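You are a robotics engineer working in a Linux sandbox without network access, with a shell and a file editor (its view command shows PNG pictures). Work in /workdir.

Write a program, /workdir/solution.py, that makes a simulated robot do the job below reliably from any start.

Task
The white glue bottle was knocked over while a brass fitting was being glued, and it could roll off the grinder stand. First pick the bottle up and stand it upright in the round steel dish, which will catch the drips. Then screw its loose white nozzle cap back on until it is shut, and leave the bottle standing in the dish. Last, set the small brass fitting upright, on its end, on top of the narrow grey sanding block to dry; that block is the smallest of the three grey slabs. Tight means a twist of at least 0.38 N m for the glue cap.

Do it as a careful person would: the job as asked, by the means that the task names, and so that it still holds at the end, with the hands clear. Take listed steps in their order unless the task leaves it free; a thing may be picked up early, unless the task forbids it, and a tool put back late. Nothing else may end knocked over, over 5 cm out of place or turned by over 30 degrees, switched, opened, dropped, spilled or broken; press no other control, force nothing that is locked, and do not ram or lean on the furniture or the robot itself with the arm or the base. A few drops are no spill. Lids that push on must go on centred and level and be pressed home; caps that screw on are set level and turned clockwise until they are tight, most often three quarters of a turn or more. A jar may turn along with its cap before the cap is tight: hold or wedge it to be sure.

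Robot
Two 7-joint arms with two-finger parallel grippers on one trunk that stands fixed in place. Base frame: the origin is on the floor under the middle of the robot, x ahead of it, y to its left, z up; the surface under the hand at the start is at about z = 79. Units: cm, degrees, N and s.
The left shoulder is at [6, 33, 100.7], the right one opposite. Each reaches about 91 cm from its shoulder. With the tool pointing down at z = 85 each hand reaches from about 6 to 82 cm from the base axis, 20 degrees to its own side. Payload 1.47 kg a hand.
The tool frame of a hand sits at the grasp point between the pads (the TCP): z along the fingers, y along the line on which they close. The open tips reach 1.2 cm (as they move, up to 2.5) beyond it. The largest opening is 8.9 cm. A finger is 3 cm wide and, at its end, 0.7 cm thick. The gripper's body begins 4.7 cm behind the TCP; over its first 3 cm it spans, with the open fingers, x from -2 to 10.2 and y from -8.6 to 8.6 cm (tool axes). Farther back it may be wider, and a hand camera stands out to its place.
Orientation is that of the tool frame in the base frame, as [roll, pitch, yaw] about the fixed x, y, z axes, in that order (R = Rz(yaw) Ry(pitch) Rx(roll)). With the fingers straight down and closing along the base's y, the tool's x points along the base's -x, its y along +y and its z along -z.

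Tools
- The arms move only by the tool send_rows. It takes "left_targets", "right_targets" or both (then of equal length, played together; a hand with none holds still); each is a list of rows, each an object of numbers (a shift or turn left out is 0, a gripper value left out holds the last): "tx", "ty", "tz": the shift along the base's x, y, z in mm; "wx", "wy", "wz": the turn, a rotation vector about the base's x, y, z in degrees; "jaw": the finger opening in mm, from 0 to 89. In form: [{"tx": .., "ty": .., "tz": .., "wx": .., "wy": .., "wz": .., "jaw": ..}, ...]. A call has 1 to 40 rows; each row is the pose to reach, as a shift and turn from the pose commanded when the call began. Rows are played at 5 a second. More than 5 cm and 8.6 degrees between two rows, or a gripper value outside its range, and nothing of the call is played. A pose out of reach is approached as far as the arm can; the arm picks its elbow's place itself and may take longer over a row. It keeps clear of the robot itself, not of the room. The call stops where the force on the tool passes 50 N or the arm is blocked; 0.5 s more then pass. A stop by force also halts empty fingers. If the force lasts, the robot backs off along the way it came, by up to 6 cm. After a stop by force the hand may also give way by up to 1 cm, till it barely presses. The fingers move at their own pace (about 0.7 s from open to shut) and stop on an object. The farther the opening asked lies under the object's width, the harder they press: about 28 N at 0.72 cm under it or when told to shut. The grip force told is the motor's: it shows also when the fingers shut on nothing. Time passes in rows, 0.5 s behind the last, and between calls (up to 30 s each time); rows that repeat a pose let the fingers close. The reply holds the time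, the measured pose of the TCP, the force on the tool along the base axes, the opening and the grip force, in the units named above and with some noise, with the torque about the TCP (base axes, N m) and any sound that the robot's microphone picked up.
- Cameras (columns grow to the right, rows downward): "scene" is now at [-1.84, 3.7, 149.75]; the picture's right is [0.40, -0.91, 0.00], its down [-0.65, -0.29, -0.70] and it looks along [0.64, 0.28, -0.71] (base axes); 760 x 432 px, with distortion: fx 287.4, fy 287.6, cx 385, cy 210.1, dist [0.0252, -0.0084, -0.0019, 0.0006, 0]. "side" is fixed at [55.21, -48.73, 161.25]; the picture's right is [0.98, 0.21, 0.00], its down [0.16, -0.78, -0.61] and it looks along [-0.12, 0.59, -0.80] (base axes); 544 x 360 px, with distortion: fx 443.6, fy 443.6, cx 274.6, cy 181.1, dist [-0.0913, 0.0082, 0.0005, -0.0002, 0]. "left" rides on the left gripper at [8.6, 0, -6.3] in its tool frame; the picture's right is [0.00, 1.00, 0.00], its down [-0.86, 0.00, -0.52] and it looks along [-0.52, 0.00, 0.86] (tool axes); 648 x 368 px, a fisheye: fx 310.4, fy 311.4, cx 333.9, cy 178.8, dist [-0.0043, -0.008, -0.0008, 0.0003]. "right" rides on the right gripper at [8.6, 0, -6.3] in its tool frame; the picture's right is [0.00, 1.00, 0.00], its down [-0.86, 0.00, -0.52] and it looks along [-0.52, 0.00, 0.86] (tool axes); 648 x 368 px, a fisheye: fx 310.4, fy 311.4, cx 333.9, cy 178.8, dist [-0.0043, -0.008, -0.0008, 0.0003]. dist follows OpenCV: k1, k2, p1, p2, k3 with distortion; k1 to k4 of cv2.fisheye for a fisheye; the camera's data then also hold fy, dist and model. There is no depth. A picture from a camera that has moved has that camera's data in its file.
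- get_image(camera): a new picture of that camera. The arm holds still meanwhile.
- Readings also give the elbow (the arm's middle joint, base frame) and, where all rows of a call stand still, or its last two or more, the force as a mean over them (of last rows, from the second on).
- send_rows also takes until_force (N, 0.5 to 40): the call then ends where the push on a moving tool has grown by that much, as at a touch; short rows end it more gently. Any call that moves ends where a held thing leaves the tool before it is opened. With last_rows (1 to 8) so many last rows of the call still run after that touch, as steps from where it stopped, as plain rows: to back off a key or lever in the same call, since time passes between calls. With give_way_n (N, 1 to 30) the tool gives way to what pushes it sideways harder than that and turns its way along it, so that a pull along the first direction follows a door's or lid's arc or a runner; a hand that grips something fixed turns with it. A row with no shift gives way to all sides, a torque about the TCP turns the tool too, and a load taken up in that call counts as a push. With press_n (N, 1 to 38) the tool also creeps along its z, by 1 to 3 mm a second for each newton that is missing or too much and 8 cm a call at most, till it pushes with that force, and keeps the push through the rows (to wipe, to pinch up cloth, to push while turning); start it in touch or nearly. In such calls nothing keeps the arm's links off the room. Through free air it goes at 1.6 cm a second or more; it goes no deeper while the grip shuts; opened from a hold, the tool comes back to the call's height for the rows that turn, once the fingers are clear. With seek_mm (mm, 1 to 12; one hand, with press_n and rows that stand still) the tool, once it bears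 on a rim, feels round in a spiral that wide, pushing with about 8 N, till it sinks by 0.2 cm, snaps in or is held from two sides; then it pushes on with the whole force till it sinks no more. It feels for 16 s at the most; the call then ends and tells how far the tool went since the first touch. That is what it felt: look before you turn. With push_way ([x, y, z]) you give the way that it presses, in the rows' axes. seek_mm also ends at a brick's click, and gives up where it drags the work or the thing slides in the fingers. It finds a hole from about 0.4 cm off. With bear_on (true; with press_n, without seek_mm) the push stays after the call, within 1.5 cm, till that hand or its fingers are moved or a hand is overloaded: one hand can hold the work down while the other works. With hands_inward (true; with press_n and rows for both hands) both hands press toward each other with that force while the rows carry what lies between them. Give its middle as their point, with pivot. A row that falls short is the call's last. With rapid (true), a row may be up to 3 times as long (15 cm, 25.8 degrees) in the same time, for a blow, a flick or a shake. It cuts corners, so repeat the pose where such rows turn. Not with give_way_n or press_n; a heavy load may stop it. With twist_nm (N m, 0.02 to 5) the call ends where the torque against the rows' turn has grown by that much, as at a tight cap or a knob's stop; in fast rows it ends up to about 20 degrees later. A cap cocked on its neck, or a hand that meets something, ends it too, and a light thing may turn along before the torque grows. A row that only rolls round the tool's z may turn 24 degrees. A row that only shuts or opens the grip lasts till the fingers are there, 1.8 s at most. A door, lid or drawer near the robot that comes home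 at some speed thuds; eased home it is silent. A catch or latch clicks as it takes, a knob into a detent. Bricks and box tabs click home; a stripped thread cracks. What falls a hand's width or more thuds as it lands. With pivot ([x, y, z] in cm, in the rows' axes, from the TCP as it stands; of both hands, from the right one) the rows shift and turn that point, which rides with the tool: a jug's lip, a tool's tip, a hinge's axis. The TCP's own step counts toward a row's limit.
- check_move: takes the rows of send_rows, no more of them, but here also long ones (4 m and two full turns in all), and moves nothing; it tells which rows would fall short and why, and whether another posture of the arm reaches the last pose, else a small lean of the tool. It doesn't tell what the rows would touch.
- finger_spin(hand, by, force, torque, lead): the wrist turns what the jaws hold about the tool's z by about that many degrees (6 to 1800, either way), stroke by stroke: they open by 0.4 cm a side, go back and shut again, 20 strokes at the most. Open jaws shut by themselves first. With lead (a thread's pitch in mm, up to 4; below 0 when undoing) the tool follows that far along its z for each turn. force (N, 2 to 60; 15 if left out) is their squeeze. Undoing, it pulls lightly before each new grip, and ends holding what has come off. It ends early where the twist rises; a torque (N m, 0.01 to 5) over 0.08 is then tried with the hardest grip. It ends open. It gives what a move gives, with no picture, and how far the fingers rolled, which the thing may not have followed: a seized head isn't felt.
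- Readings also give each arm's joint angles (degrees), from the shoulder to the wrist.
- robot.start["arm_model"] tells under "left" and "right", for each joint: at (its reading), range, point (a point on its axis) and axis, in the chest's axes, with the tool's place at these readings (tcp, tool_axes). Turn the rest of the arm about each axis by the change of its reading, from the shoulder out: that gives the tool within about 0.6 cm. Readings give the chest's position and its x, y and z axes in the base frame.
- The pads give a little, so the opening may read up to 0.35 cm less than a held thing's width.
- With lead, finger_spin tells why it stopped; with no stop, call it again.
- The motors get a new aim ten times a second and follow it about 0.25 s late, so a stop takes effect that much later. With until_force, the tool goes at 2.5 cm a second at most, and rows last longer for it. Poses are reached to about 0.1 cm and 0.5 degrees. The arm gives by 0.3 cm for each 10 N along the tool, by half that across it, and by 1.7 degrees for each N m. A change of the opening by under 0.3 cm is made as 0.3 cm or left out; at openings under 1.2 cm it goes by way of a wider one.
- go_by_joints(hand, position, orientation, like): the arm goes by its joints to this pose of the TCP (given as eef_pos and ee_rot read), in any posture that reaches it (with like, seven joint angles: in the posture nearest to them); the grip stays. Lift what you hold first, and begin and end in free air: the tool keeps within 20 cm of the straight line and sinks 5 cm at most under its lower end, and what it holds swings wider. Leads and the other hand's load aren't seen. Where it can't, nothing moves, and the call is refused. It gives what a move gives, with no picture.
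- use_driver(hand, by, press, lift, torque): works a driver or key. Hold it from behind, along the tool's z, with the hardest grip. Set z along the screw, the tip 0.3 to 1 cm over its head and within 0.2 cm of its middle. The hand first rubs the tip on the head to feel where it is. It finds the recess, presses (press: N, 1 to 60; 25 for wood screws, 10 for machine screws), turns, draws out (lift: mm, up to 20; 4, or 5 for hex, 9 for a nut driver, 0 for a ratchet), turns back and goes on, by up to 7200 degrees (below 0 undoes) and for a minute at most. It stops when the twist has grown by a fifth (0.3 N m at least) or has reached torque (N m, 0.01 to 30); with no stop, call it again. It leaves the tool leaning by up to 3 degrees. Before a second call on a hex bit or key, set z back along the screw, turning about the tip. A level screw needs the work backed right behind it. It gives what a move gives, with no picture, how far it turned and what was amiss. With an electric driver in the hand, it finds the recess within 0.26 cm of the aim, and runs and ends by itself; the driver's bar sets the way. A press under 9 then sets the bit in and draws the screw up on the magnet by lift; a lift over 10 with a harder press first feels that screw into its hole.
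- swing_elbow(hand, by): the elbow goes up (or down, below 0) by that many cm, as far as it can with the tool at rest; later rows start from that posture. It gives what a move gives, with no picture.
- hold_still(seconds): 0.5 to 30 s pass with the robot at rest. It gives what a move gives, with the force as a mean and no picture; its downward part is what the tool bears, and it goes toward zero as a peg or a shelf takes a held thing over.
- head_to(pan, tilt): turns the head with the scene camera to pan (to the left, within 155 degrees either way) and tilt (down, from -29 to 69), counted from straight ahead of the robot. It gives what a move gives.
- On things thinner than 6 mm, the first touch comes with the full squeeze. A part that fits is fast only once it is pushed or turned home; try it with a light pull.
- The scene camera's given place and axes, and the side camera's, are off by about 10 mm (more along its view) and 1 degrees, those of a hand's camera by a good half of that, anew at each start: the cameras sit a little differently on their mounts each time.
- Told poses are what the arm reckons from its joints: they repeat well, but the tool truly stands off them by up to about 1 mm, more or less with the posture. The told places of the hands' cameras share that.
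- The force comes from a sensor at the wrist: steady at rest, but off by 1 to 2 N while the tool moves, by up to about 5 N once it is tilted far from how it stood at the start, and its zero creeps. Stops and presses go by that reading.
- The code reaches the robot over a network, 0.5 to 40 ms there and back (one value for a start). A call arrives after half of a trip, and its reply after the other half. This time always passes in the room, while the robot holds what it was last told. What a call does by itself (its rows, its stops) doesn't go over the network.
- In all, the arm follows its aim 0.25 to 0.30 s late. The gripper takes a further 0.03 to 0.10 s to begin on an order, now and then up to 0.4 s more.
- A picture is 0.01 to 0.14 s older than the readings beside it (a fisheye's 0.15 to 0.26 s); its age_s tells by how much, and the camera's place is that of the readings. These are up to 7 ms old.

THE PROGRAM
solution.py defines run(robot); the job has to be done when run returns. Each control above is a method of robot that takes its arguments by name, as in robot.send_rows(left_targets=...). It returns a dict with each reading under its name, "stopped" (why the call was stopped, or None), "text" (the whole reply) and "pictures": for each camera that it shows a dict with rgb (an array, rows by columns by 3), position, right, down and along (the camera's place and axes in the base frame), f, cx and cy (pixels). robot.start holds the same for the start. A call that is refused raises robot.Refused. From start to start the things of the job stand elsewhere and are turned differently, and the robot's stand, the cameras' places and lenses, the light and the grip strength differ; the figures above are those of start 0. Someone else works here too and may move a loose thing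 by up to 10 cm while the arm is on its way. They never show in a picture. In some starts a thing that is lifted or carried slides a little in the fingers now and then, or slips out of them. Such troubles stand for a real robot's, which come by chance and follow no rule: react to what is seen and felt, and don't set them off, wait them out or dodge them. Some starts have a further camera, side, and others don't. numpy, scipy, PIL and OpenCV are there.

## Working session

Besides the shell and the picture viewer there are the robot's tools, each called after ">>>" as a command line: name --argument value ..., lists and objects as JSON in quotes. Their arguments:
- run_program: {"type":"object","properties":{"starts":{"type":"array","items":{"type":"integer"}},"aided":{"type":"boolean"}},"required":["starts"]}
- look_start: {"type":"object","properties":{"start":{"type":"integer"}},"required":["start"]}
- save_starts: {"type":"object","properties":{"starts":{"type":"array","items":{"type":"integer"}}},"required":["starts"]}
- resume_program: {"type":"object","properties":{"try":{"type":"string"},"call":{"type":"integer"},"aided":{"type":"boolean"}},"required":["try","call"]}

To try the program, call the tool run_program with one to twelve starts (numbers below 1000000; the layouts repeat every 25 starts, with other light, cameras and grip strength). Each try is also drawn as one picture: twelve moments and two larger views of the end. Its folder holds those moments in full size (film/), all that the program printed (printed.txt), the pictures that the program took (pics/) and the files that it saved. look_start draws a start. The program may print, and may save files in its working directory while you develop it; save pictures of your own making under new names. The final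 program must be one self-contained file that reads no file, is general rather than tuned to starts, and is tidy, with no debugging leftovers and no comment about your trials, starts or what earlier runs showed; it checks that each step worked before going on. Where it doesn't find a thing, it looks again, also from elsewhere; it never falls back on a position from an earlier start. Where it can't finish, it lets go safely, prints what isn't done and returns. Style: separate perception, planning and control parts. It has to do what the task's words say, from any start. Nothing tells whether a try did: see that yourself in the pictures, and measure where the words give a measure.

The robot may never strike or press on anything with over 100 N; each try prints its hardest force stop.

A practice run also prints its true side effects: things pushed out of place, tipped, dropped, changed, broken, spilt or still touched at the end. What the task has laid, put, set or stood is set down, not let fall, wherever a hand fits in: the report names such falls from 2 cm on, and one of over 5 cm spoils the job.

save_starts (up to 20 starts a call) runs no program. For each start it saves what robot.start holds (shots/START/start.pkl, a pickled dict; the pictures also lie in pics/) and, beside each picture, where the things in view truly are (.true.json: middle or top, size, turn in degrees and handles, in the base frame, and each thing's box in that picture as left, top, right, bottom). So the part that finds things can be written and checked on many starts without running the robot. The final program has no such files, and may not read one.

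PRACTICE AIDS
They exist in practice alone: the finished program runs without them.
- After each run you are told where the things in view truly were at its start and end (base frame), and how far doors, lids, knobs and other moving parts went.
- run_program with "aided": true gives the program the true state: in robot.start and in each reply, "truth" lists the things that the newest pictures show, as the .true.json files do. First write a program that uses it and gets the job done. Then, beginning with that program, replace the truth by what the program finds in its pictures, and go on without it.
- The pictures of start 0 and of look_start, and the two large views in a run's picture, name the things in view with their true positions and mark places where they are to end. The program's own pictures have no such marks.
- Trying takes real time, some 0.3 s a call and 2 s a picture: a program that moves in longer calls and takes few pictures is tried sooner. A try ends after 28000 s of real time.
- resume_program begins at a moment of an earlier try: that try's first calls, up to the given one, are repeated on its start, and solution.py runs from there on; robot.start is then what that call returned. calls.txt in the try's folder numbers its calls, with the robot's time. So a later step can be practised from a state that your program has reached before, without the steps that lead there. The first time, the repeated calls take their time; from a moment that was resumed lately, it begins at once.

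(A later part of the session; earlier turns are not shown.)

View /tmp/a.png

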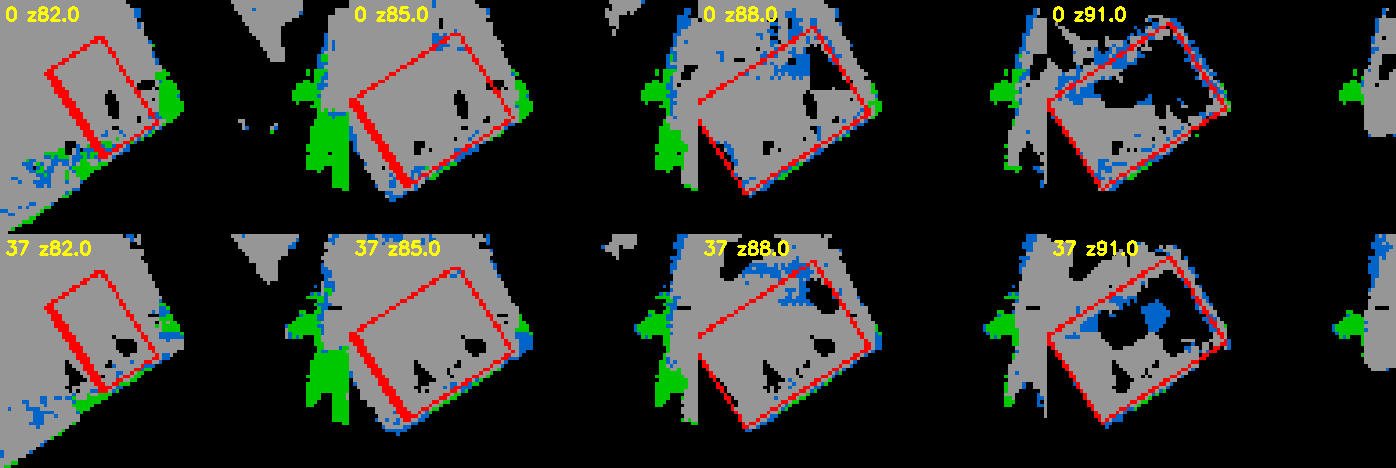

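```bash
cd /workdir && md5sum solution.py && wc -l src/*.py && diff -r src dev/src_v6 && echo same; ls; ls tries 2>/dev/null | tail -12
```

```text
bc80b5b12586bdf264f0f9fdc6ce9174  solution.py
  206 src/1a_models.py
   70 src/1b_shapes.py
   39 src/1c_things.py
  196 src/2a_views.py
  191 src/2b_find.py
  123 src/2c_scene.py
  429 src/3_planning.py
  118 src/4_control.py
  411 src/5_job.py
 1783 total
same
__pycache__
build.sh
dev
pics
runs
shots
solution.py
src
start0
```

```bash
cd /workdir && cat src/3_planning.py
```

```text
# ======================================================================================
# Planning: where to grip, where to look from, and by which way to get there
# ======================================================================================

HOVER = 9.0            # the hand looks at a thing from this far before it goes in
CAP_GRIP_HEIGHT = 1.0  # on its skirt
LOOK_GAP = 5.0         # the cap is this far over the neck when both are looked at
MARGINS = (3.0, 2.3, 1.6)   # kept to everything on an arm's way: the first that leaves a way
LOW_WAYS = ((2.0, 1.0), (1.6, 4.0))   # margin and climb: a small part is carried low, so that it can't fall far
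STROKE = 75            # one turn of the wrist on the cap
REST_JOINTS = np.array([0.0, -58, -5, 134, -5, 105, -125])
WORK_JOINTS = np.array([25.0, -15, 3, 108, 0, 88, 0])
LEVERS = np.array([0.8, 0.8, 0.6, 0.6, 0.3, 0.4, 0.2])   # about how far the arm sweeps for a degree of each joint
CAMERA = np.array([8.6, 0.0, -6.3])
GAZE = unit(np.array([-0.62, 0.0, 0.78]))   # a line of sight that passes clear of the fingers


def survey_poses(hand, shift):
    """Two rows of neighbouring views for the relief, then two turned ones for the calibration."""
    views = ((35, 26, 112, 20, -5), (36, 18, 112, 10, -5), (37, 10, 112, 0, -5), (37, 2, 111, 0, -5),
             (44, -1, 115, 0, 28), (44, 6, 116, 0, 28), (44, 13, 116, 5, 28), (44, 20, 116, 10, 28),
             (40, 10, 110, 80, -5), (40, 6, 110, 170, -30))
    side = SIDE[hand]
    return [Pose([x, y * side, z], tool_axes(yaw * side, lean)).shifted(shift) for x, y, z, yaw, lean in views]


def opening_for(thing, play=2.4):
    return min(FULL_OPENING, thing.width + play)


def drawn_back(tool, distance=HOVER):
    """The tool out of a grip: straight up if it points down more or less, else back along its fingers."""
    return tool.shifted(distance * (Z if tool.tilt > 130 else -tool.axis))


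def way_out(tool):
    return [drawn_back(tool, distance) for distance in np.linspace(0, HOVER, 4)]


def moved_along(tool, thing, before, after):
    """The tool pose shifted and turned as the thing was from one pose to the other."""
    centre = thing.centre(before)
    return tool.turned(swing(before.axis, after.axis), centre).shifted(thing.centre(after) - centre)


def set_at(pose, spot, axis=Z):
    """The pose with its foot on the spot and its axis this way, turned as little as that takes."""
    return Pose(spot, rotation(swing(pose.axis, axis)) @ pose.R)


def places_on(thing, spots, tilts=(0,)):
    """Poses of the thing on the spots, turned any way, each with a cost: its spot's, and more if it is tilted."""
    return [(thing.resting(tilt, yaw, spot), cost + tilt / 10)
            for (spot, cost), tilt, yaw in itertools.product(spots, tilts, range(0, 360, 12))]


def dish_places(scene):
    middle = scene.dish_floor()
    return places_on(BOTTLE, [(middle, 0.0)] + [(middle + 0.6 * heading(yaw), 1.5) for yaw in range(0, 360, 90)])


def block_places(scene):
    along = scene.poses[BLOCK].R[:, 0]
    return places_on(FITTING, [(scene.block_top() + shift * along, 0.3 * abs(shift)) for shift in (0, -3, 3)])


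def table_spots(scene, thing):
    """A few roomy spots on the table, not far from the thing, each with a cost."""
    spots = BENCH.points(TABLE_Z)[::10, ::10][scene.table[::10, ::10]]
    costs = 20 / scene.distance(spots + 2 * Z, (thing,)).clip(0.1) + length(spots - scene.poses[thing].p) / 15
    return [(spots[index], costs[index]) for index in np.argsort(costs)[:4]]


@dataclass(frozen=True)
class Grip:
    """A thing in the hand, with its pose in the tool frame."""
    thing: Thing
    pose: Pose

    @staticmethod
    def on(thing, pose, tool):
        """The grip that comes of shutting the fingers on the thing: they draw it to their middle."""
        held = tool.inverse() @ pose
        centre, end_to_end = thing.centre(held), abs(held.axis[1]) > 0.7
        if thing is FITTING and not end_to_end and held.axis[2] > 0:   # either end can be its top
            held = held.turned(180 * Y, centre)
        held = held.turned(swing(held.axis, held.axis * (Y if end_to_end else X + Z)), centre)
        return Grip(thing, held.shifted(-centre[1] * Y))

    def tool_for(self, thing_pose):
        return thing_pose @ self.pose.inverse()


@dataclass(frozen=True)
class Stance:
    """An arm at one moment, real or planned."""
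    hand: str
    tool: Pose
    opening: float
    grip: Grip = None
    joints: np.ndarray = None

    def load(self):
        return (self.grip.thing,) if self.grip else ()

    def hand_spheres(self):
        """The gripper and what it holds, in the tool frame."""
        spheres = gripper_spheres(round(self.opening, 1))
        if self.grip:
            surface = self.grip.pose(self.grip.thing.shape.surface)
            spheres = np.vstack([spheres, np.c_[surface, np.zeros(len(surface))]])
        return spheres


def straight(start, end, step=2.5, turn=6.5):
    """Tool poses in small steps from one pose to another, without the first."""
    shift, rotvec = end.p - start.p, rotation_vector(end.R @ start.R.T)
    count = int(max(length(shift) / step, length(rotvec) / turn)) + 1
    return [Pose(start.p + part * shift, rotation(part * rotvec) @ start.R) for part in np.arange(1, count + 1) / count]


def between(a, b, sweep):
    """Joint angles in steps of at most `sweep` from a to b, without the first."""
    return np.linspace(a, b, int(length((b - a) * LEVERS) / sweep) + 2)[1:]


def join(ends, targets, is_clear):
    """A clear line of postures between the ends, or None: a tree grows from each end,
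    by turns toward one of the targets and toward the other tree."""
    def grow(tree, target, most):
        branch = tree[length((np.array([each[-1] for each in tree]) - target) * LEVERS).argmin()]
        steps = list(itertools.takewhile(is_clear, between(branch[-1], target, 2.0)[:most]))
        tree += [branch + steps[:count] for count in range(len(steps), 0, -3)]
        return branch + steps

    trees = [[[end]] for end in ends]
    for turn, target in enumerate(targets):
        own = grow(trees[turn % 2], target, 6)
        other = grow(trees[1 - turn % 2], own[-1], 60)
        if np.allclose(own[-1], other[-1]):
            return (own + other[-2::-1])[::-1 if turn % 2 else 1]
    return None


def shortened(line, passable):
    """The corners that are left of a line of postures when it takes every short cut."""
    corners, at = [line[0]], 0
    while at < len(line) - 1:
        at = next((to for to in range(len(line) - 1, at + 1, -2) if passable(line[at], line[to])), at + 1)
        corners.append(line[at])
    return corners


def grasp_pose(thing, pose, height, yaw, lean):
    """The tool pose that pinches the thing `height` up its axis, as deep in the fingers as its support allows.
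    Leaning fingers take a small thing over their lower corner, where they reach deepest."""
    axes, pinch = tool_axes(yaw, lean), pose(height * Z)
    sine, cosine = np.abs(heading(lean)[1::-1])
    aside = 0 if thing is BOTTLE else min(0.5, 0.85 * sine)
    room = pinch[2] - thing.lowest(pose) - (0.4 if thing is CAP and not lean else 0.15)
    overlap = (room - (1.5 - aside) * sine) / cosine
    return Pose(pinch - np.sign(lean) * aside * axes[:, 0], axes).backed(max(0.7, finger_reach(thing.width) - overlap))


def grasp_choices(thing, pose):
    """Tool poses that grip the thing, each with a cost for its awkwardness.
    The leans are those that the tool will have once the thing is upright."""
    lies = pose.tilt > 45
    if thing is BOTTLE:
        heights, leans = (9.5, 10.3, 11.1, 8.7), (62, 55, 69, 75, -62)
    elif lies:
        heights, leans = (1.6,), (58, 50, 42, 63, 74, 85, 105, -42, -50, -80, -105)
    else:
        heights, leans = (CAP_GRIP_HEIGHT if thing is CAP else 1.6,), (0, 15, -15, 25, -25, 35, -35)
    for height, lean in itertools.product(heights, leans):
        cost = 0.3 * abs(height - heights[0]) + min(abs(lean - leans[0]), 60) / 30
        if not lies:
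            for yaw in range(0, 360, 15):
                yield grasp_pose(thing, pose, height, yaw, lean), cost
        elif pose.tilt - abs(lean) < 60:
            for end in (0, 180) if thing is FITTING else (0,):
                yaw = bearing(np.sign(lean) * pose.axis) + end
                yield grasp_pose(thing, pose, height, yaw, lean - np.sign(lean) * pose.tilt), cost
    if lies and thing is FITTING:
        for side, lean in itertools.product((90, -90), (0, 20, -20, 35, -35)):   # by its ends
            yield grasp_pose(thing, pose, heights[0], bearing(pose.axis) + side, lean), 1.0


def rough_grasp_choices(thing, pose):
    """Grips from any side, good enough to bring a small thing out of a corner."""
    for turn, lean in itertools.product(range(0, 360, 15), (0, 20, -20, 35, -35, 50, -50, 60, -60)):
        askew = abs(heading(2 * turn)[1]) * (pose.tilt > 45)
        yield grasp_pose(thing, pose, 1.6, bearing(pose.axis) + turn, lean), 3 * askew + abs(lean) / 30


def ranked(choices):
    """The feasible ones of these (cost, choice) pairs as choices alone, the cheapest first."""
    return [choice for cost, choice in sorted(choices, key=lambda pair: pair[0]) if cost < np.inf]


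def worry(clearance):
    """The cost of coming this near to something."""
    return 8 * np.exp(-clearance / 0.8) if clearance > 0.1 else np.inf


def strain(joints):
    """The cost of a posture: for being unlike the usual one, and for being near its limits."""
    limits = max(0, abs(joints[6]) - 160) / 15 + max(0, 55 - joints[3]) / 15 + max(0, 15 - abs(joints[5])) / 15
    return length((joints - WORK_JOINTS)[:6]) / 150 + limits


class Planner:
    def __init__(self, arms, scene):
        self.arms, self.scene = arms, scene
        self.dice = np.random.default_rng(0)

    def spheres(self, stance):
        """The whole arm in the base frame."""
        links = self.arms[stance.hand].link_spheres(stance.joints)
        return np.vstack([placed(stance.hand_spheres(), stance.tool), links])

    def clearance(self, spheres, ignore=(), other_arm=None, grace=0.0):
        """The smallest gap between each set of spheres and anything else. The other arm is given more room;
        the table and the block, which are known well, count as farther by `grace`."""
        centres, radii = spheres[..., :3], spheres[..., 3]
        to_support = self.scene.distance_to_supports(centres) - radii
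        to_the_rest = self.scene.distance(centres, (*ignore, BLOCK)) - radii
        gaps = np.minimum(to_the_rest, to_support + grace * (to_support > -0.5))
        if other_arm is not None:
            gaps = np.minimum(gaps, (sphere_distance(centres, other_arm) - radii) / 2)
        return gaps.min(-1)

    def hand_clearance(self, stance, tools, ignore=(), other_arm=None):
        """The clearance of the gripper and its load at each of the tool poses."""
        spheres = np.array([placed(stance.hand_spheres(), tool) for tool in tools])
        return self.clearance(spheres, ignore + stance.load(), other_arm, grace=2.5)

    def trace(self, stance, tools, other_arm=None):
        """Follow tool poses as the arm would. Gives the stance at the end, or None if
        one is out of reach, and the clearance of the links at each."""
        arm, joints, clearances = self.arms[stance.hand], stance.joints, np.full(len(tools), -np.inf)
        for index, tool in enumerate(tools):
            joints = arm.solve(tool, joints)
            if joints is None:
                return None, clearances
            clearances[index] = self.clearance(arm.link_spheres(joints), stance.load(), other_arm)
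        return replace(stance, tool=tools[-1], joints=joints), clearances

    def onward(self, stance, tool):
        """The stance after a straight move to a tool pose nearby, or None."""
        return self.trace(stance, straight(stance.tool, tool))[0]

    def at_joints(self, stance, joints):
        return replace(stance, tool=self.arms[stance.hand].forward(joints)[0], joints=joints)

    def in_the_open(self, stance, other_arm, margin):
        """If the arm is in a tight spot, the clearest stance a short straight move away; else the stance itself."""
        def clearance(each):
            return self.clearance(self.spheres(each), stance.load(), other_arm)

        best, least = stance, clearance(stance) - 0.2
        for direction in (Z, -stance.tool.axis, -X):
            there = stance
            for _ in range(6):
                there = self.onward(there, there.tool.shifted(2 * direction)) if clearance(best) < margin else None
                if not there or clearance(there) < least:
                    break
                if clearance(there) > clearance(best) + 0.3:
                    best = there
        return best

    def way(self, stance, goal, other_arm, margin, climb=np.inf):
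        """Joint angles that lead to `goal` with a margin to everything, less of it near the ends; or None.
        The tool rises by no more than `climb` over the higher end."""
        def clearance(joints):
            there = self.at_joints(stance, joints)
            drips = stance.load() == (BOTTLE,) and (there.tool @ stance.grip.pose).tilt > 100
            if drips or there.tool.p[2] > ceiling:
                return -np.inf
            return self.clearance(self.spheres(there), stance.load(), other_arm)

        def is_clear(joints):
            return clearance(joints) >= min(margin, *(at_ends - 0.3 + 0.06 * length((ends - joints) * LEVERS)))

        def passable(a, b):
            return all(map(is_clear, self.dice.permutation(between(a, b, 2.0))))

        ends = np.array([stance.joints, goal])
        ceiling = max(self.at_joints(stance, joints).tool.p[2] for joints in ends) + climb
        at_ends = np.array([clearance(joints) for joints in ends])
        if passable(*ends):
            return ends
        on_line = ends[0] + self.dice.uniform(-0.2, 1.2, (1000, 1)).clip(0, 1) * (ends[1] - ends[0])
        aside = self.dice.normal(size=(1000, 7)) * np.linspace(4, 22, 1000)[:, None] / LEVERS
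        line = join(ends, (on_line + aside).clip(*self.arms[stance.hand].limits), is_clear)
        if line is None:
            return None
        corners = shortened(line, passable)[::-1]
        line = [corners[0], *(joints for a, b in zip(corners, corners[1:]) for joints in between(a, b, 2.0))]
        return shortened(line, passable)[::-1]

    def posture(self, hand, goal):
        """The joints with which the arm would arrive at the goal from its usual posture, or None."""
        arm = self.arms[hand]
        joints = arm.rolled(WORK_JOINTS, goal)
        for tool in straight(arm.forward(joints)[0], goal, step=12, turn=20):
            joints = arm.solve(tool, joints, any_roll=True)
            if joints is None:
                return None
        return joints if abs(joints[6]) < arm.limits[1, 6] else None

    def assess(self, stance, tools, ignore=(), other_arm=None):
        """The cost of passing through these tool poses and the stance at the first, or else (inf, None)."""
        cost = worry(self.hand_clearance(stance, tools, ignore, other_arm).min())
        joints = None if cost == np.inf else self.posture(stance.hand, tools[0])
        if joints is None:
            return np.inf, None
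        stance = replace(stance, tool=tools[0], joints=joints)
        last, link_clearance = self.trace(stance, tools, other_arm)
        if last is None:
            return np.inf, None
        return cost + strain(joints) + strain(last.joints) + worry(link_clearance.min()), stance

    def grasps(self, hand, thing, ignore=(), choices=grasp_choices):
        """The ways for this hand to grip the thing where it is, as (cost, stance at the grip)."""
        found = []
        for tool, awkwardness in choices(thing, self.scene.poses[thing]):
            cost, stance = self.assess(Stance(hand, tool, opening_for(thing)), way_out(tool), (thing, *ignore))
            if stance:
                found.append((cost + awkwardness, stance))
        return sorted(found, key=lambda item: item[0])

    def cap_grasps(self, turning):
        """Stances in which to grip the cap along its axis, the best first, if the hand is to go on to `turning`."""
        return ranked((cost + length(stance.joints - turning.joints) / 150, stance)
                      for cost, stance in self.grasps(turning.hand, CAP)
                      if angle_between(-stance.tool.axis, self.scene.poses[CAP].axis) < 3)

    def placings(self, hand, grip, places, support):
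        """The ways to set the held thing in one of the places and to draw back, as (cost, stance at the place)."""
        found = []
        for place, awkwardness in places:
            tool = grip.tool_for(place)
            holding = Stance(hand, tool, grip.thing.width, grip)
            above = [tool.shifted(rise * Z) for rise in (0.5, 2.5, 5)]
            cost, stance = self.assess(holding, above, (support,))
            if stance:
                empty = Stance(hand, tool, opening_for(grip.thing, 1.2))
                cost += worry(self.hand_clearance(empty, way_out(tool), (grip.thing,)).min())
                found.append((cost + awkwardness, replace(stance, tool=tool)))
        return sorted((item for item in found if item[0] < np.inf), key=lambda item: item[0])

    def carries(self, thing, places, support=None, choices=grasp_choices):
        """Stances in which to grip the thing so that it can then be set in one of the places, the best first."""
        found = []
        for hand in SIDE:
            known = {}
            for cost, stance in self.grasps(hand, thing, choices=choices):
                grip = Grip.on(thing, self.scene.poses[thing], stance.tool)
                kind = tuple(np.round(np.r_[grip.pose.p, grip.pose.axis], 1))
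                if kind not in known:
                    known[kind] = self.placings(hand, grip, places, support)[:8] if len(known) < 40 else []
                if known[kind]:
                    later = min(more + length(stance.joints - end.joints) / 150 for more, end in known[kind])
                    found.append((cost + later, stance))
        return ranked(found)

    def handy_places(self, thing):
        """Places in which the thing, as it lies, can be gripped at the slant that it takes to stand it up."""
        places = []
        for (spot, cost), yaw in itertools.product(table_spots(self.scene, thing), range(0, 360, 30)):
            pose = thing.resting(self.scene.poses[thing].tilt, yaw, spot)
            slanted = way_out(grasp_pose(thing, pose, 1.6, yaw, -50))
            stances = [Stance(hand, slanted[0], opening_for(thing)) for hand in SIDE]
            cost += min(self.assess(stance, slanted, (thing,))[0] for stance in stances)
            places.append((pose, cost))
        return [place for place in places if place[1] < np.inf]

    def screwings(self):
        """Pairs of stances, the best first: one hand on the cap at the start of a stroke, the other on the bottle."""
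        neck, found = self.scene.neck(), []
        for turner in SIDE:
            holds = [item for item in self.grasps(OTHER[turner], BOTTLE, (CAP,)) if item[1].tool.R[2, 0] < 0][:30]
            for yaw in range(0, 360, 15):
                first = grasp_pose(CAP, neck, CAP_GRIP_HEIGHT, yaw, 0)
                sweep = [first.shifted(6 * Z)] + [first.turned(-k / 4 * STROKE * Z, first.p) for k in range(5)]
                cost, turning = self.assess(Stance(turner, first, opening_for(CAP, 1.0)), sweep, (BOTTLE, CAP))
                if turning:
                    gripper = turning.hand_spheres()
                    swept = np.vstack([self.spheres(turning), *(placed(gripper, tool) for tool in sweep)])
                    sight = capsule(neck(Z), sweep[0](CAMERA), 1.2)
                    for hold_cost, holding in holds:
                        holder = self.spheres(holding)
                        gaps = [(sphere_distance(each[:, :3], holder) - each[:, 3]).min() for each in (swept, sight)]
                        crowding = worry(gaps[0]) + worry(gaps[1] + 1)
                        found.append((cost + hold_cost + crowding, (replace(turning, tool=first), holding)))
        return ranked(found)

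    def screwing(self):
        """The best of those pairs in which the holding hand can get past the other while that waits over the neck."""
        pairs = self.screwings()
        for turning, holding in pairs[:48:3]:
            waiting = self.onward(turning, turning.tool.shifted(LOOK_GAP * Z))
            before = self.onward(holding, drawn_back(holding.tool))
            parked = self.at_joints(holding, REST_JOINTS)
            if waiting and before and self.way(parked, before.joints, self.spheres(waiting), MARGINS[0]) is not None:
                return turning, holding
        if not pairs:
            raise NoWay("there is no room for both hands at the bottle")
        return pairs[0]

    def lookouts(self, stance, things, other_arm, used=()):
        """Stances in which this hand's camera has a free view of the things, unlike the `used` ones; best first."""
        poses, found = self.scene.poses, []
        aim = np.mean([thing.centre(poses[thing]) for thing in things], 0)
        for yaw, lean, distance in itertools.product(range(0, 360, 30), (-20, 0, 20), (25, 32, 39)):
            axes = tool_axes(yaw, lean)
            tool = Pose(aim - axes @ (CAMERA + distance * GAZE), axes)
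            cost, there = self.assess(stance, [tool], (), other_arm)
            if there:
                cost += worry(self.clearance(self.spheres(there), (), other_arm) / 3)
                for thing in things:
                    surface = poses[thing](thing.shape.surface)
                    cost += 6 * self.scene.hides(thing, surface, tool(CAMERA), other_arm).mean()
                cost += sum(max(0, 5 - length(tool(CAMERA) - old.tool(CAMERA)) / 4) for old in used)
                found.append((cost + length(there.joints - stance.joints) / 300 + distance / 30, there))
        return ranked(found)
```

```bash
cd /workdir && cat src/5_job.py
```

```text
# ======================================================================================
# The job: steps that each check their result, and what to do when one fails
# ======================================================================================

class Job:
    ATTEMPTS = 7
    TIGHT, TIGHT_ENOUGH = 0.50, 0.41   # N m: the twist aimed at, and the least that is accepted

    def __init__(self, robot):
        self.rig = Rig(robot)
        self.scene = Scene()
        self.planner = Planner({hand: Arm(robot.start, hand) for hand in SIDE}, self.scene)
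        self.mounts = {}
        self.taken_at = dict.fromkeys(SIDE)   # for a hand that carries something: its stance where it took it
        self.cap_is_tight = False

    # ---- getting about ----

    def note_held_things(self):
        for hand, grip in self.rig.grips.items():
            if grip:
                self.scene.poses[grip.thing] = self.rig.tool(hand) @ grip.pose

    def other_arm(self, hand):
        """The arm that `hand` has to keep clear of."""
        self.note_held_things()
        return self.planner.spheres(self.rig.stance(OTHER[hand]))

    def travel(self, goal):
        """Bring an arm into the planned stance if there is a clear way; tells whether there was."""
        hand, other_arm = goal.hand, self.other_arm(goal.hand)
        low_ways = LOW_WAYS if self.rig.stance(hand).load() in ((CAP,), (FITTING,)) else ()
        for margin, climb in (*low_ways, *itertools.product(MARGINS, [np.inf])):
            now = self.rig.stance(hand)
            there = replace(now, tool=goal.tool, joints=goal.joints)
            start, end = (self.planner.in_the_open(stance, other_arm, margin) for stance in (now, there))
            corners = self.planner.way(start, end.joints, other_arm, margin, climb)
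            if corners is None:
                continue
            hops = [self.planner.at_joints(now, joints)
                    for a, b in zip(corners, corners[1:]) for joints in between(a, b, 25.0)]
            if start is not now:
                self.rig.slide_to(hand, start.tool, step=1.5)
            if all(map(self.rig.take_posture, hops[:-1] + [end])):
                if end is not there:
                    self.rig.slide_to(hand, goal.tool, step=1.5)
                return True
        return False

    def travel_to_any(self, goals):
        for goal in itertools.islice(filter(None, goals), 4):
            if self.travel(goal):
                return goal
        raise NoWay("there is no clear way for the hand")

    def parks(self, hand):
        now = self.rig.stance(hand)
        return np.abs(now.joints - REST_JOINTS).max() < 10 or self.travel(self.planner.at_joints(now, REST_JOINTS))

    def make_room(self, hand):
        """Park the other hand unless it holds something; this one may have to get out of its way first."""
        other = OTHER[hand]
        if not (self.rig.grips[other] or self.parks(other) or self.parks(hand) and self.parks(other)):
            raise NoWay(f"there is no clear way back for the {other} hand")

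    # ---- looking ----

    def look(self, hand):
        picture = self.rig.picture(hand)
        mount = self.mounts.get(hand, np.zeros(6))
        return View(hand, picture, self.rig.tool(hand), self.rig.opening(hand), mount, self.other_arm(hand))

    def survey(self, shift):
        """Look over the bench with both hands, and find the things and the obstacles."""
        views = []
        for hand in SIDE:
            self.make_room(hand)
            self.rig.set_opening(hand, 0)
            tools = survey_poses(hand, shift)
            stances = [Stance(hand, tool, 0, None, self.planner.posture(hand, tool)) for tool in tools]
            own = [self.look(hand) for stance in stances if stance.joints is not None and self.travel(stance)]
            if len(own) < 4:
                raise NoWay(f"the {hand} hand can't get over the bench")
            if hand not in self.mounts:
                self.mounts[hand] = calibrate(own)
            views += own
        self.scene.survey(views)

    def need(self, *things):
        for thing in things:
            if thing not in self.scene.poses:
                raise Setback(f"the {thing.name} was not found")

    def seek(self, thing, hand, along_with=()):
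        """Look for the thing from several sides with this hand's camera; gives the view that showed it."""
        used = []
        for _ in range(3):
            lookouts = self.planner.lookouts(self.rig.stance(hand), (thing, *along_with), self.other_arm(hand), used)
            used.append(self.travel_to_any(lookouts))
            view = self.look(hand)
            if self.scene.find_again(thing, view):
                return view
        raise Setback(f"the {thing.name} is not seen near its last place")

    def check_place_of(self, thing, hand):
        if not self.scene.find_again(thing, self.look(hand)):
            self.seek(thing, hand)

    def measure_grip(self, hand, views):
        """See how the held thing sits in the fingers; it may have slid."""
        grip, tool = self.rig.grips[hand], self.rig.tool(hand)
        pose = best_of(fit_held(grip.thing, tool, grip.pose, views, self.scene.hider(grip.thing)), least=0.4)
        if pose:
            self.rig.grips[hand] = Grip(grip.thing, pose)

    # ---- taking and setting down ----

    def hover_before(self, grasps):
        """Bring an open hand before the first of the planned grasps to which there is a way; gives that one."""
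        for grasp in grasps[:4]:
            self.make_room(grasp.hand)
            self.rig.set_opening(grasp.hand, grasp.opening)
            hover = self.planner.onward(grasp, drawn_back(grasp.tool))
            if hover and self.travel(hover):
                return grasp
        raise NoWay("there is no clear way to a grip")

    def take(self, thing, plan):
        """Grip the thing in a stance from `plan`. It is looked at from close by,
        and again between the open fingers, since someone may move it. A poor view from close by
        will do once the thing has been seen well from elsewhere. Gives the hand."""
        def times_tried(stance):
            return sum(length(rotation_vector(stance.tool.R @ tool.R.T)) < 20 for tool in tried)

        tried, seen_from_elsewhere = [], False
        for _ in range(5):
            planned_for, grasp = self.scene.poses[thing], self.hover_before(sorted(plan(), key=times_tried))
            hand, view = grasp.hand, self.look(grasp.hand)
            seen = self.scene.find_again(thing, view) or seen_from_elsewhere and self.scene.is_still_there(thing, view)
            if not seen:
                self.seek(thing, hand)
                seen_from_elsewhere = True
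            elif thing.is_near(planned_for, self.scene.poses[thing]):
                tool = moved_along(grasp.tool, thing, planned_for, self.scene.poses[thing])
                self.rig.slide_to(hand, drawn_back(tool))
                blocked = self.rig.follow(hand, straight(drawn_back(tool), tool, step=0.5), until_force=8)
                if not blocked and self.scene.is_still_there(thing, self.look(hand)):
                    self.rig.grip(hand, thing, self.scene.poses[thing])
                    return hand
                tried.append(tool)
                self.rig.slide_to(hand, drawn_back(tool), step=1.0)
                self.check_place_of(thing, hand)
        raise Setback(f"the {thing.name} could not be gripped")

    def pick_up(self, thing, plan):
        hand = self.take(thing, plan)
        self.taken_at[hand] = self.rig.stance(hand)
        self.rig.slide_to(hand, self.rig.tool(hand).shifted(5 * Z), step=0.6)
        return hand

    def let_go(self, hand):
        """Open the fingers and draw the hand out."""
        self.taken_at[hand] = None
        self.note_held_things()
        self.rig.set_opening(hand, min(FULL_OPENING, self.rig.opening(hand) + 1.2))
        self.rig.follow(hand, straight(self.rig.tool(hand), drawn_back(self.rig.tool(hand)), step=1.0))

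    def lower_onto(self, hand, goal):
        """Bring the held thing straight down to the goal until its support bears it."""
        self.rig.slide_to(hand, Pose([*goal.p[:2], self.rig.tool(hand).p[2]], goal.R))
        self.rig.slide_to(hand, goal.shifted(2 * Z), step=0.5, until_force=6)
        if not self.rig.lower_to_touch(hand, 4.0, force=3.5):
            raise Setback(f"the {self.rig.grips[hand].thing.name} met nothing to stand on")

    def set_down(self, hand, support, places, rise, inspect):
        """Set the held thing on the support. `places` lists the places on it; `inspect` takes a last
        look at support and grip while the thing hangs `rise` over its place."""
        thing = self.rig.grips[hand].thing
        for _ in range(4):
            self.make_room(hand)
            placings = self.planner.placings(hand, self.rig.grips[hand], places(self.scene), support)
            above = (self.planner.onward(stance, stance.tool.shifted(rise * Z)) for _, stance in placings)
            planned = self.travel_to_any(above).tool.shifted(-rise * Z)
            place, origin = planned @ self.rig.grips[hand].pose, places(self.scene)[0][0].p
            inspect()
            grip = self.rig.grips[hand]
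            place = set_at(planned @ grip.pose, place.p + places(self.scene)[0][0].p - origin, place.axis)
            goal = grip.tool_for(place)
            stayed = length(self.rig.tool(hand).p - planned.p - rise * Z) < 1
            if stayed and length(goal.p - planned.p) < 1.2 and length(rotation_vector(goal.R @ planned.R.T)) < 6:
                self.lower_onto(hand, goal)
                self.let_go(hand)
                self.scene.poses[thing] = place
                return
        raise Setback(f"the {thing.name} could not be lined up with its place")

    def move_on_table(self, thing, places, choices):
        hand = self.pick_up(thing, lambda: self.planner.carries(thing, places, choices=choices))
        self.set_down(hand, None, lambda _: places, 4.0, lambda: self.measure_grip(hand, [self.look(hand)]))
        self.seek(thing, hand)

    def pick_up_part(self, thing, plan):
        """Pick up the cap or the fitting. If `plan` has no grip for it as it lies, it is first stood, or else
        laid, on a roomy part of the table. A cap that is set down on the edge of its skirt settles upright."""
        for _ in range(3):
            if plan():
                break
            upright = places_on(thing, table_spots(self.scene, thing), (0, 24) if thing is CAP else (0,))
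            if self.planner.carries(thing, upright):
                self.move_on_table(thing, upright, grasp_choices)
            else:
                self.move_on_table(thing, self.planner.handy_places(thing), rough_grasp_choices)
        return self.pick_up(thing, plan)

    # ---- first: the bottle into the dish ----

    def stand_bottle(self):
        self.need(BOTTLE, DISH)
        hand = self.pick_up(BOTTLE, lambda: self.planner.carries(BOTTLE, dish_places(self.scene), DISH))

        def inspect():
            self.rig.set_opening(OTHER[hand], FULL_OPENING)
            views = []
            with suppress(NoWay):
                views.append(self.seek(DISH, OTHER[hand], along_with=(BOTTLE,)))
            self.measure_grip(hand, views + [self.look(hand)])

        self.set_down(hand, DISH, dish_places, 5.0, inspect)
        self.make_room(hand)
        self.seek(BOTTLE, hand, along_with=(DISH,))
        self.check_place_of(DISH, hand)
        if not self.scene.bottle_stands_in_dish():
            raise Setback("the glue bottle does not stand in the dish")

    # ---- second: the cap onto the bottle ----

    def aim_cap(self, hand, first):
        """Look at the held cap and the neck with the same camera; gives the tool pose that joins them."""
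        self.rig.slide_to(hand, first.shifted(LOOK_GAP * Z))
        view = self.look(hand)
        self.measure_grip(hand, [view])
        bottle = best_of([fit_outline(BOTTLE.shape, set_at(self.scene.poses[BOTTLE], self.scene.poses[BOTTLE].p),
                                      [view], (0.3, 0.3, 0.05, 0.3, 0.3, 0), self.scene.hider(BOTTLE))], least=0.3)
        neck = (bottle or self.scene.poses[BOTTLE])(BOTTLE.shape.height * Z)
        grip = self.rig.grips[hand]
        return grip.tool_for(set_at(first @ grip.pose, neck))

    def held_cap(self, hand):
        return self.rig.tool(hand) @ self.rig.grips[hand].pose

    def thread_holds(self, hand, free_force):
        """Pull lightly at the cap, step by step. If it holds, the hand goes back; else the cap has come up with it."""
        for pull in range(1, 6):
            self.rig.slide_to(hand, self.rig.tool(hand).shifted(0.4 * Z), step=0.1)
            if self.rig.lift_force(hand) < free_force - 2.0:
                self.rig.slide_to(hand, self.rig.tool(hand).shifted((0.15 - 0.4 * pull) * Z), step=0.15)
                return True
        return False

    def start_thread(self, hand, first):
        """Set the cap on the neck and give it a first turn; if the thread doesn't take, try a little aside."""
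        offsets = [0.27 * heading(yaw) for yaw in (0, 180, 120, 300, 60, 240)]
        taken = self.taken_at[hand]
        for offset in [np.zeros(3), *offsets, *(1.8 * offset for offset in offsets)]:
            goal = self.aim_cap(hand, first).shifted(offset)
            self.rig.slide_to(hand, goal.shifted(1.3 * Z), step=1.0)
            free_force = self.rig.lift_force(hand)
            self.taken_at[hand] = None   # a cap that may hang in the thread must not be carried off
            if self.rig.lower_to_touch(hand, 2.2, force=5):
                self.rig.turn(hand, self.held_cap(hand).p, STROKE, step=8, press_n=5, twist_nm=0.25)
            if self.thread_holds(hand, free_force):
                return
            self.taken_at[hand] = taken
        raise Setback("the cap's thread did not take")

    def grip_cap_anew(self, hand, first):
        """Open, turn the wrist back and grip again, centred on the cap. Gives the torque reading at no load."""
        cap = set_at(self.held_cap(hand), [*self.held_cap(hand).p[:2], self.scene.neck().p[2] + 0.15])
        self.rig.set_opening(hand, opening_for(CAP, 1.0))
        self.rig.slide_to(hand, grasp_pose(CAP, cap, CAP_GRIP_HEIGHT, bearing(-first.R[:, 0]), 0))
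        no_load = self.rig.twist(hand)
        self.rig.grip(hand, CAP, cap)
        return no_load

    def screw_home(self, hand, first):
        """Run the cap down until it binds, then tighten it in small steps while reading the twist."""
        for _ in range(12):
            self.grip_cap_anew(hand, first)
            if self.rig.turn(hand, self.held_cap(hand).p, STROKE, step=6, twist_nm=0.18):
                break
        else:
            raise Setback("the cap turns without getting tight")
        no_load, greatest = self.grip_cap_anew(hand, first), 0.0
        for _ in range(int(STROKE / 2.5)):
            self.rig.turn(hand, self.held_cap(hand).p, 2.5, step=2.5)
            twist = self.rig.twist(hand) - no_load
            greatest = max(greatest, twist)
            if twist > self.TIGHT or greatest > max(self.TIGHT_ENOUGH, twist) + 0.05:   # or the fingers slip
                break
        print(f"cap tightened to {greatest:.2f} N m")
        if greatest < self.TIGHT_ENOUGH:
            raise Setback("the cap is not tight")

    def close_bottle(self):
        self.need(CAP)
        turning, holding = self.planner.screwing()
        turner, holder, planned_for = turning.hand, holding.hand, self.scene.poses[BOTTLE]

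        def as_planned(stance):
            if length(self.scene.poses[BOTTLE].p - planned_for.p) > 1.5:
                raise Setback("the glue bottle has moved")
            return [replace(stance, tool=moved_along(stance.tool, BOTTLE, planned_for, self.scene.poses[BOTTLE]))]

        threaded = False
        if self.scene.cap_is_on_neck():
            self.take(BOTTLE, lambda: as_planned(holding))
            self.take(CAP, lambda: as_planned(turning))
            threaded = self.thread_holds(turner, self.rig.lift_force(turner))
        else:
            self.pick_up_part(CAP, lambda: self.planner.cap_grasps(turning))
            self.travel_to_any([self.planner.onward(turning, turning.tool.shifted(LOOK_GAP * Z))])
            self.take(BOTTLE, lambda: as_planned(holding))
        if not threaded:
            self.start_thread(turner, turning.tool)
        self.screw_home(turner, turning.tool)
        self.let_go(turner)
        self.let_go(holder)
        for thing in (BOTTLE, CAP):
            self.check_place_of(thing, turner)
        self.cap_is_tight = self.scene.bottle_stands_in_dish() and self.scene.cap_is_on_neck()
        if not self.cap_is_tight:
            raise Setback("the shut bottle is not seen standing in the dish")

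    # ---- last: the fitting onto the block ----

    def stand_fitting(self):
        self.need(FITTING, BLOCK)
        hand = self.pick_up_part(FITTING, lambda: self.planner.carries(FITTING, block_places(self.scene)))

        def inspect():
            view = self.look(hand)
            self.measure_grip(hand, [view])
            if not self.scene.find_again(BLOCK, view):
                self.seek(BLOCK, hand)

        self.set_down(hand, BLOCK, block_places, 4.0, inspect)
        self.check_place_of(FITTING, hand)
        if not self.scene.fitting_stands_on_block():
            raise Setback("the brass fitting does not stand on the block")

    # ---- the whole ----

    def left_to_do(self):
        steps = ((self.scene.bottle_stands_in_dish(), "stand the glue bottle in the dish", self.stand_bottle),
                 (self.cap_is_tight, "screw the cap on", self.close_bottle),
                 (self.scene.fitting_stands_on_block(), "stand the brass fitting on the block", self.stand_fitting))
        return [(name, step) for done, name, step in steps if not done]

    def put_down(self, hand):
        """Set the held thing back where it was taken, or failing that on whatever is under it."""
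        taken = self.taken_at[hand]
        with suppress(Setback):
            if taken:
                self.travel_to_any([self.planner.onward(taken, taken.tool.shifted(4 * Z))])
                return self.lower_onto(hand, taken.tool)
        if self.rig.grips[hand]:
            self.rig.lower_to_touch(hand, self.rig.tool(hand).p[2] - TABLE_Z, force=4)

    def withdraw(self):
        """Let go of everything safely and park both hands; one that carries something goes last."""
        for hand in sorted(SIDE, key=lambda each: (bool(self.taken_at[each]), self.rig.stance(each).load() != (CAP,))):
            try:
                if self.rig.grips[hand]:
                    self.put_down(hand)
                stance = self.rig.stance(hand)
                if stance.grip or self.planner.hand_clearance(stance, [stance.tool])[0] < 1.5:
                    self.let_go(hand)
                self.taken_at[hand] = None
                self.parks(hand)
            except Setback as setback:
                print(f"while drawing back: {setback}")
        with suppress(Setback):
            for hand in SIDE:
                self.parks(hand)

    def run(self):
        for attempt in range(self.ATTEMPTS):
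            try:
                if not attempt:
                    self.clear_the_bench()
                self.survey(shift=np.array([-1.5, 3.0 * (-1) ** attempt, 0]) * min(attempt, 1))
                while self.left_to_do():
                    name, step = self.left_to_do()[0]
                    step()
                    print(f"done: {name}")
            except (Setback, ValueError, cv2.error) as setback:   # the last two: pictures that show too little
                print(f"setback: {setback}")
            self.withdraw()
            if not self.left_to_do():
                return
        print("not done: " + "; ".join(name for name, _ in self.left_to_do()))

    def clear_the_bench(self):
        """Before anything is known, draw both hands up and toward the trunk."""
        for hand in SIDE:
            tool = self.rig.tool(hand)
            self.rig.slide_to(hand, Pose([min(tool.p[0], 33), tool.p[1], max(tool.p[2], 108)], tool.R))


def run(robot):
    Job(robot).run()
```

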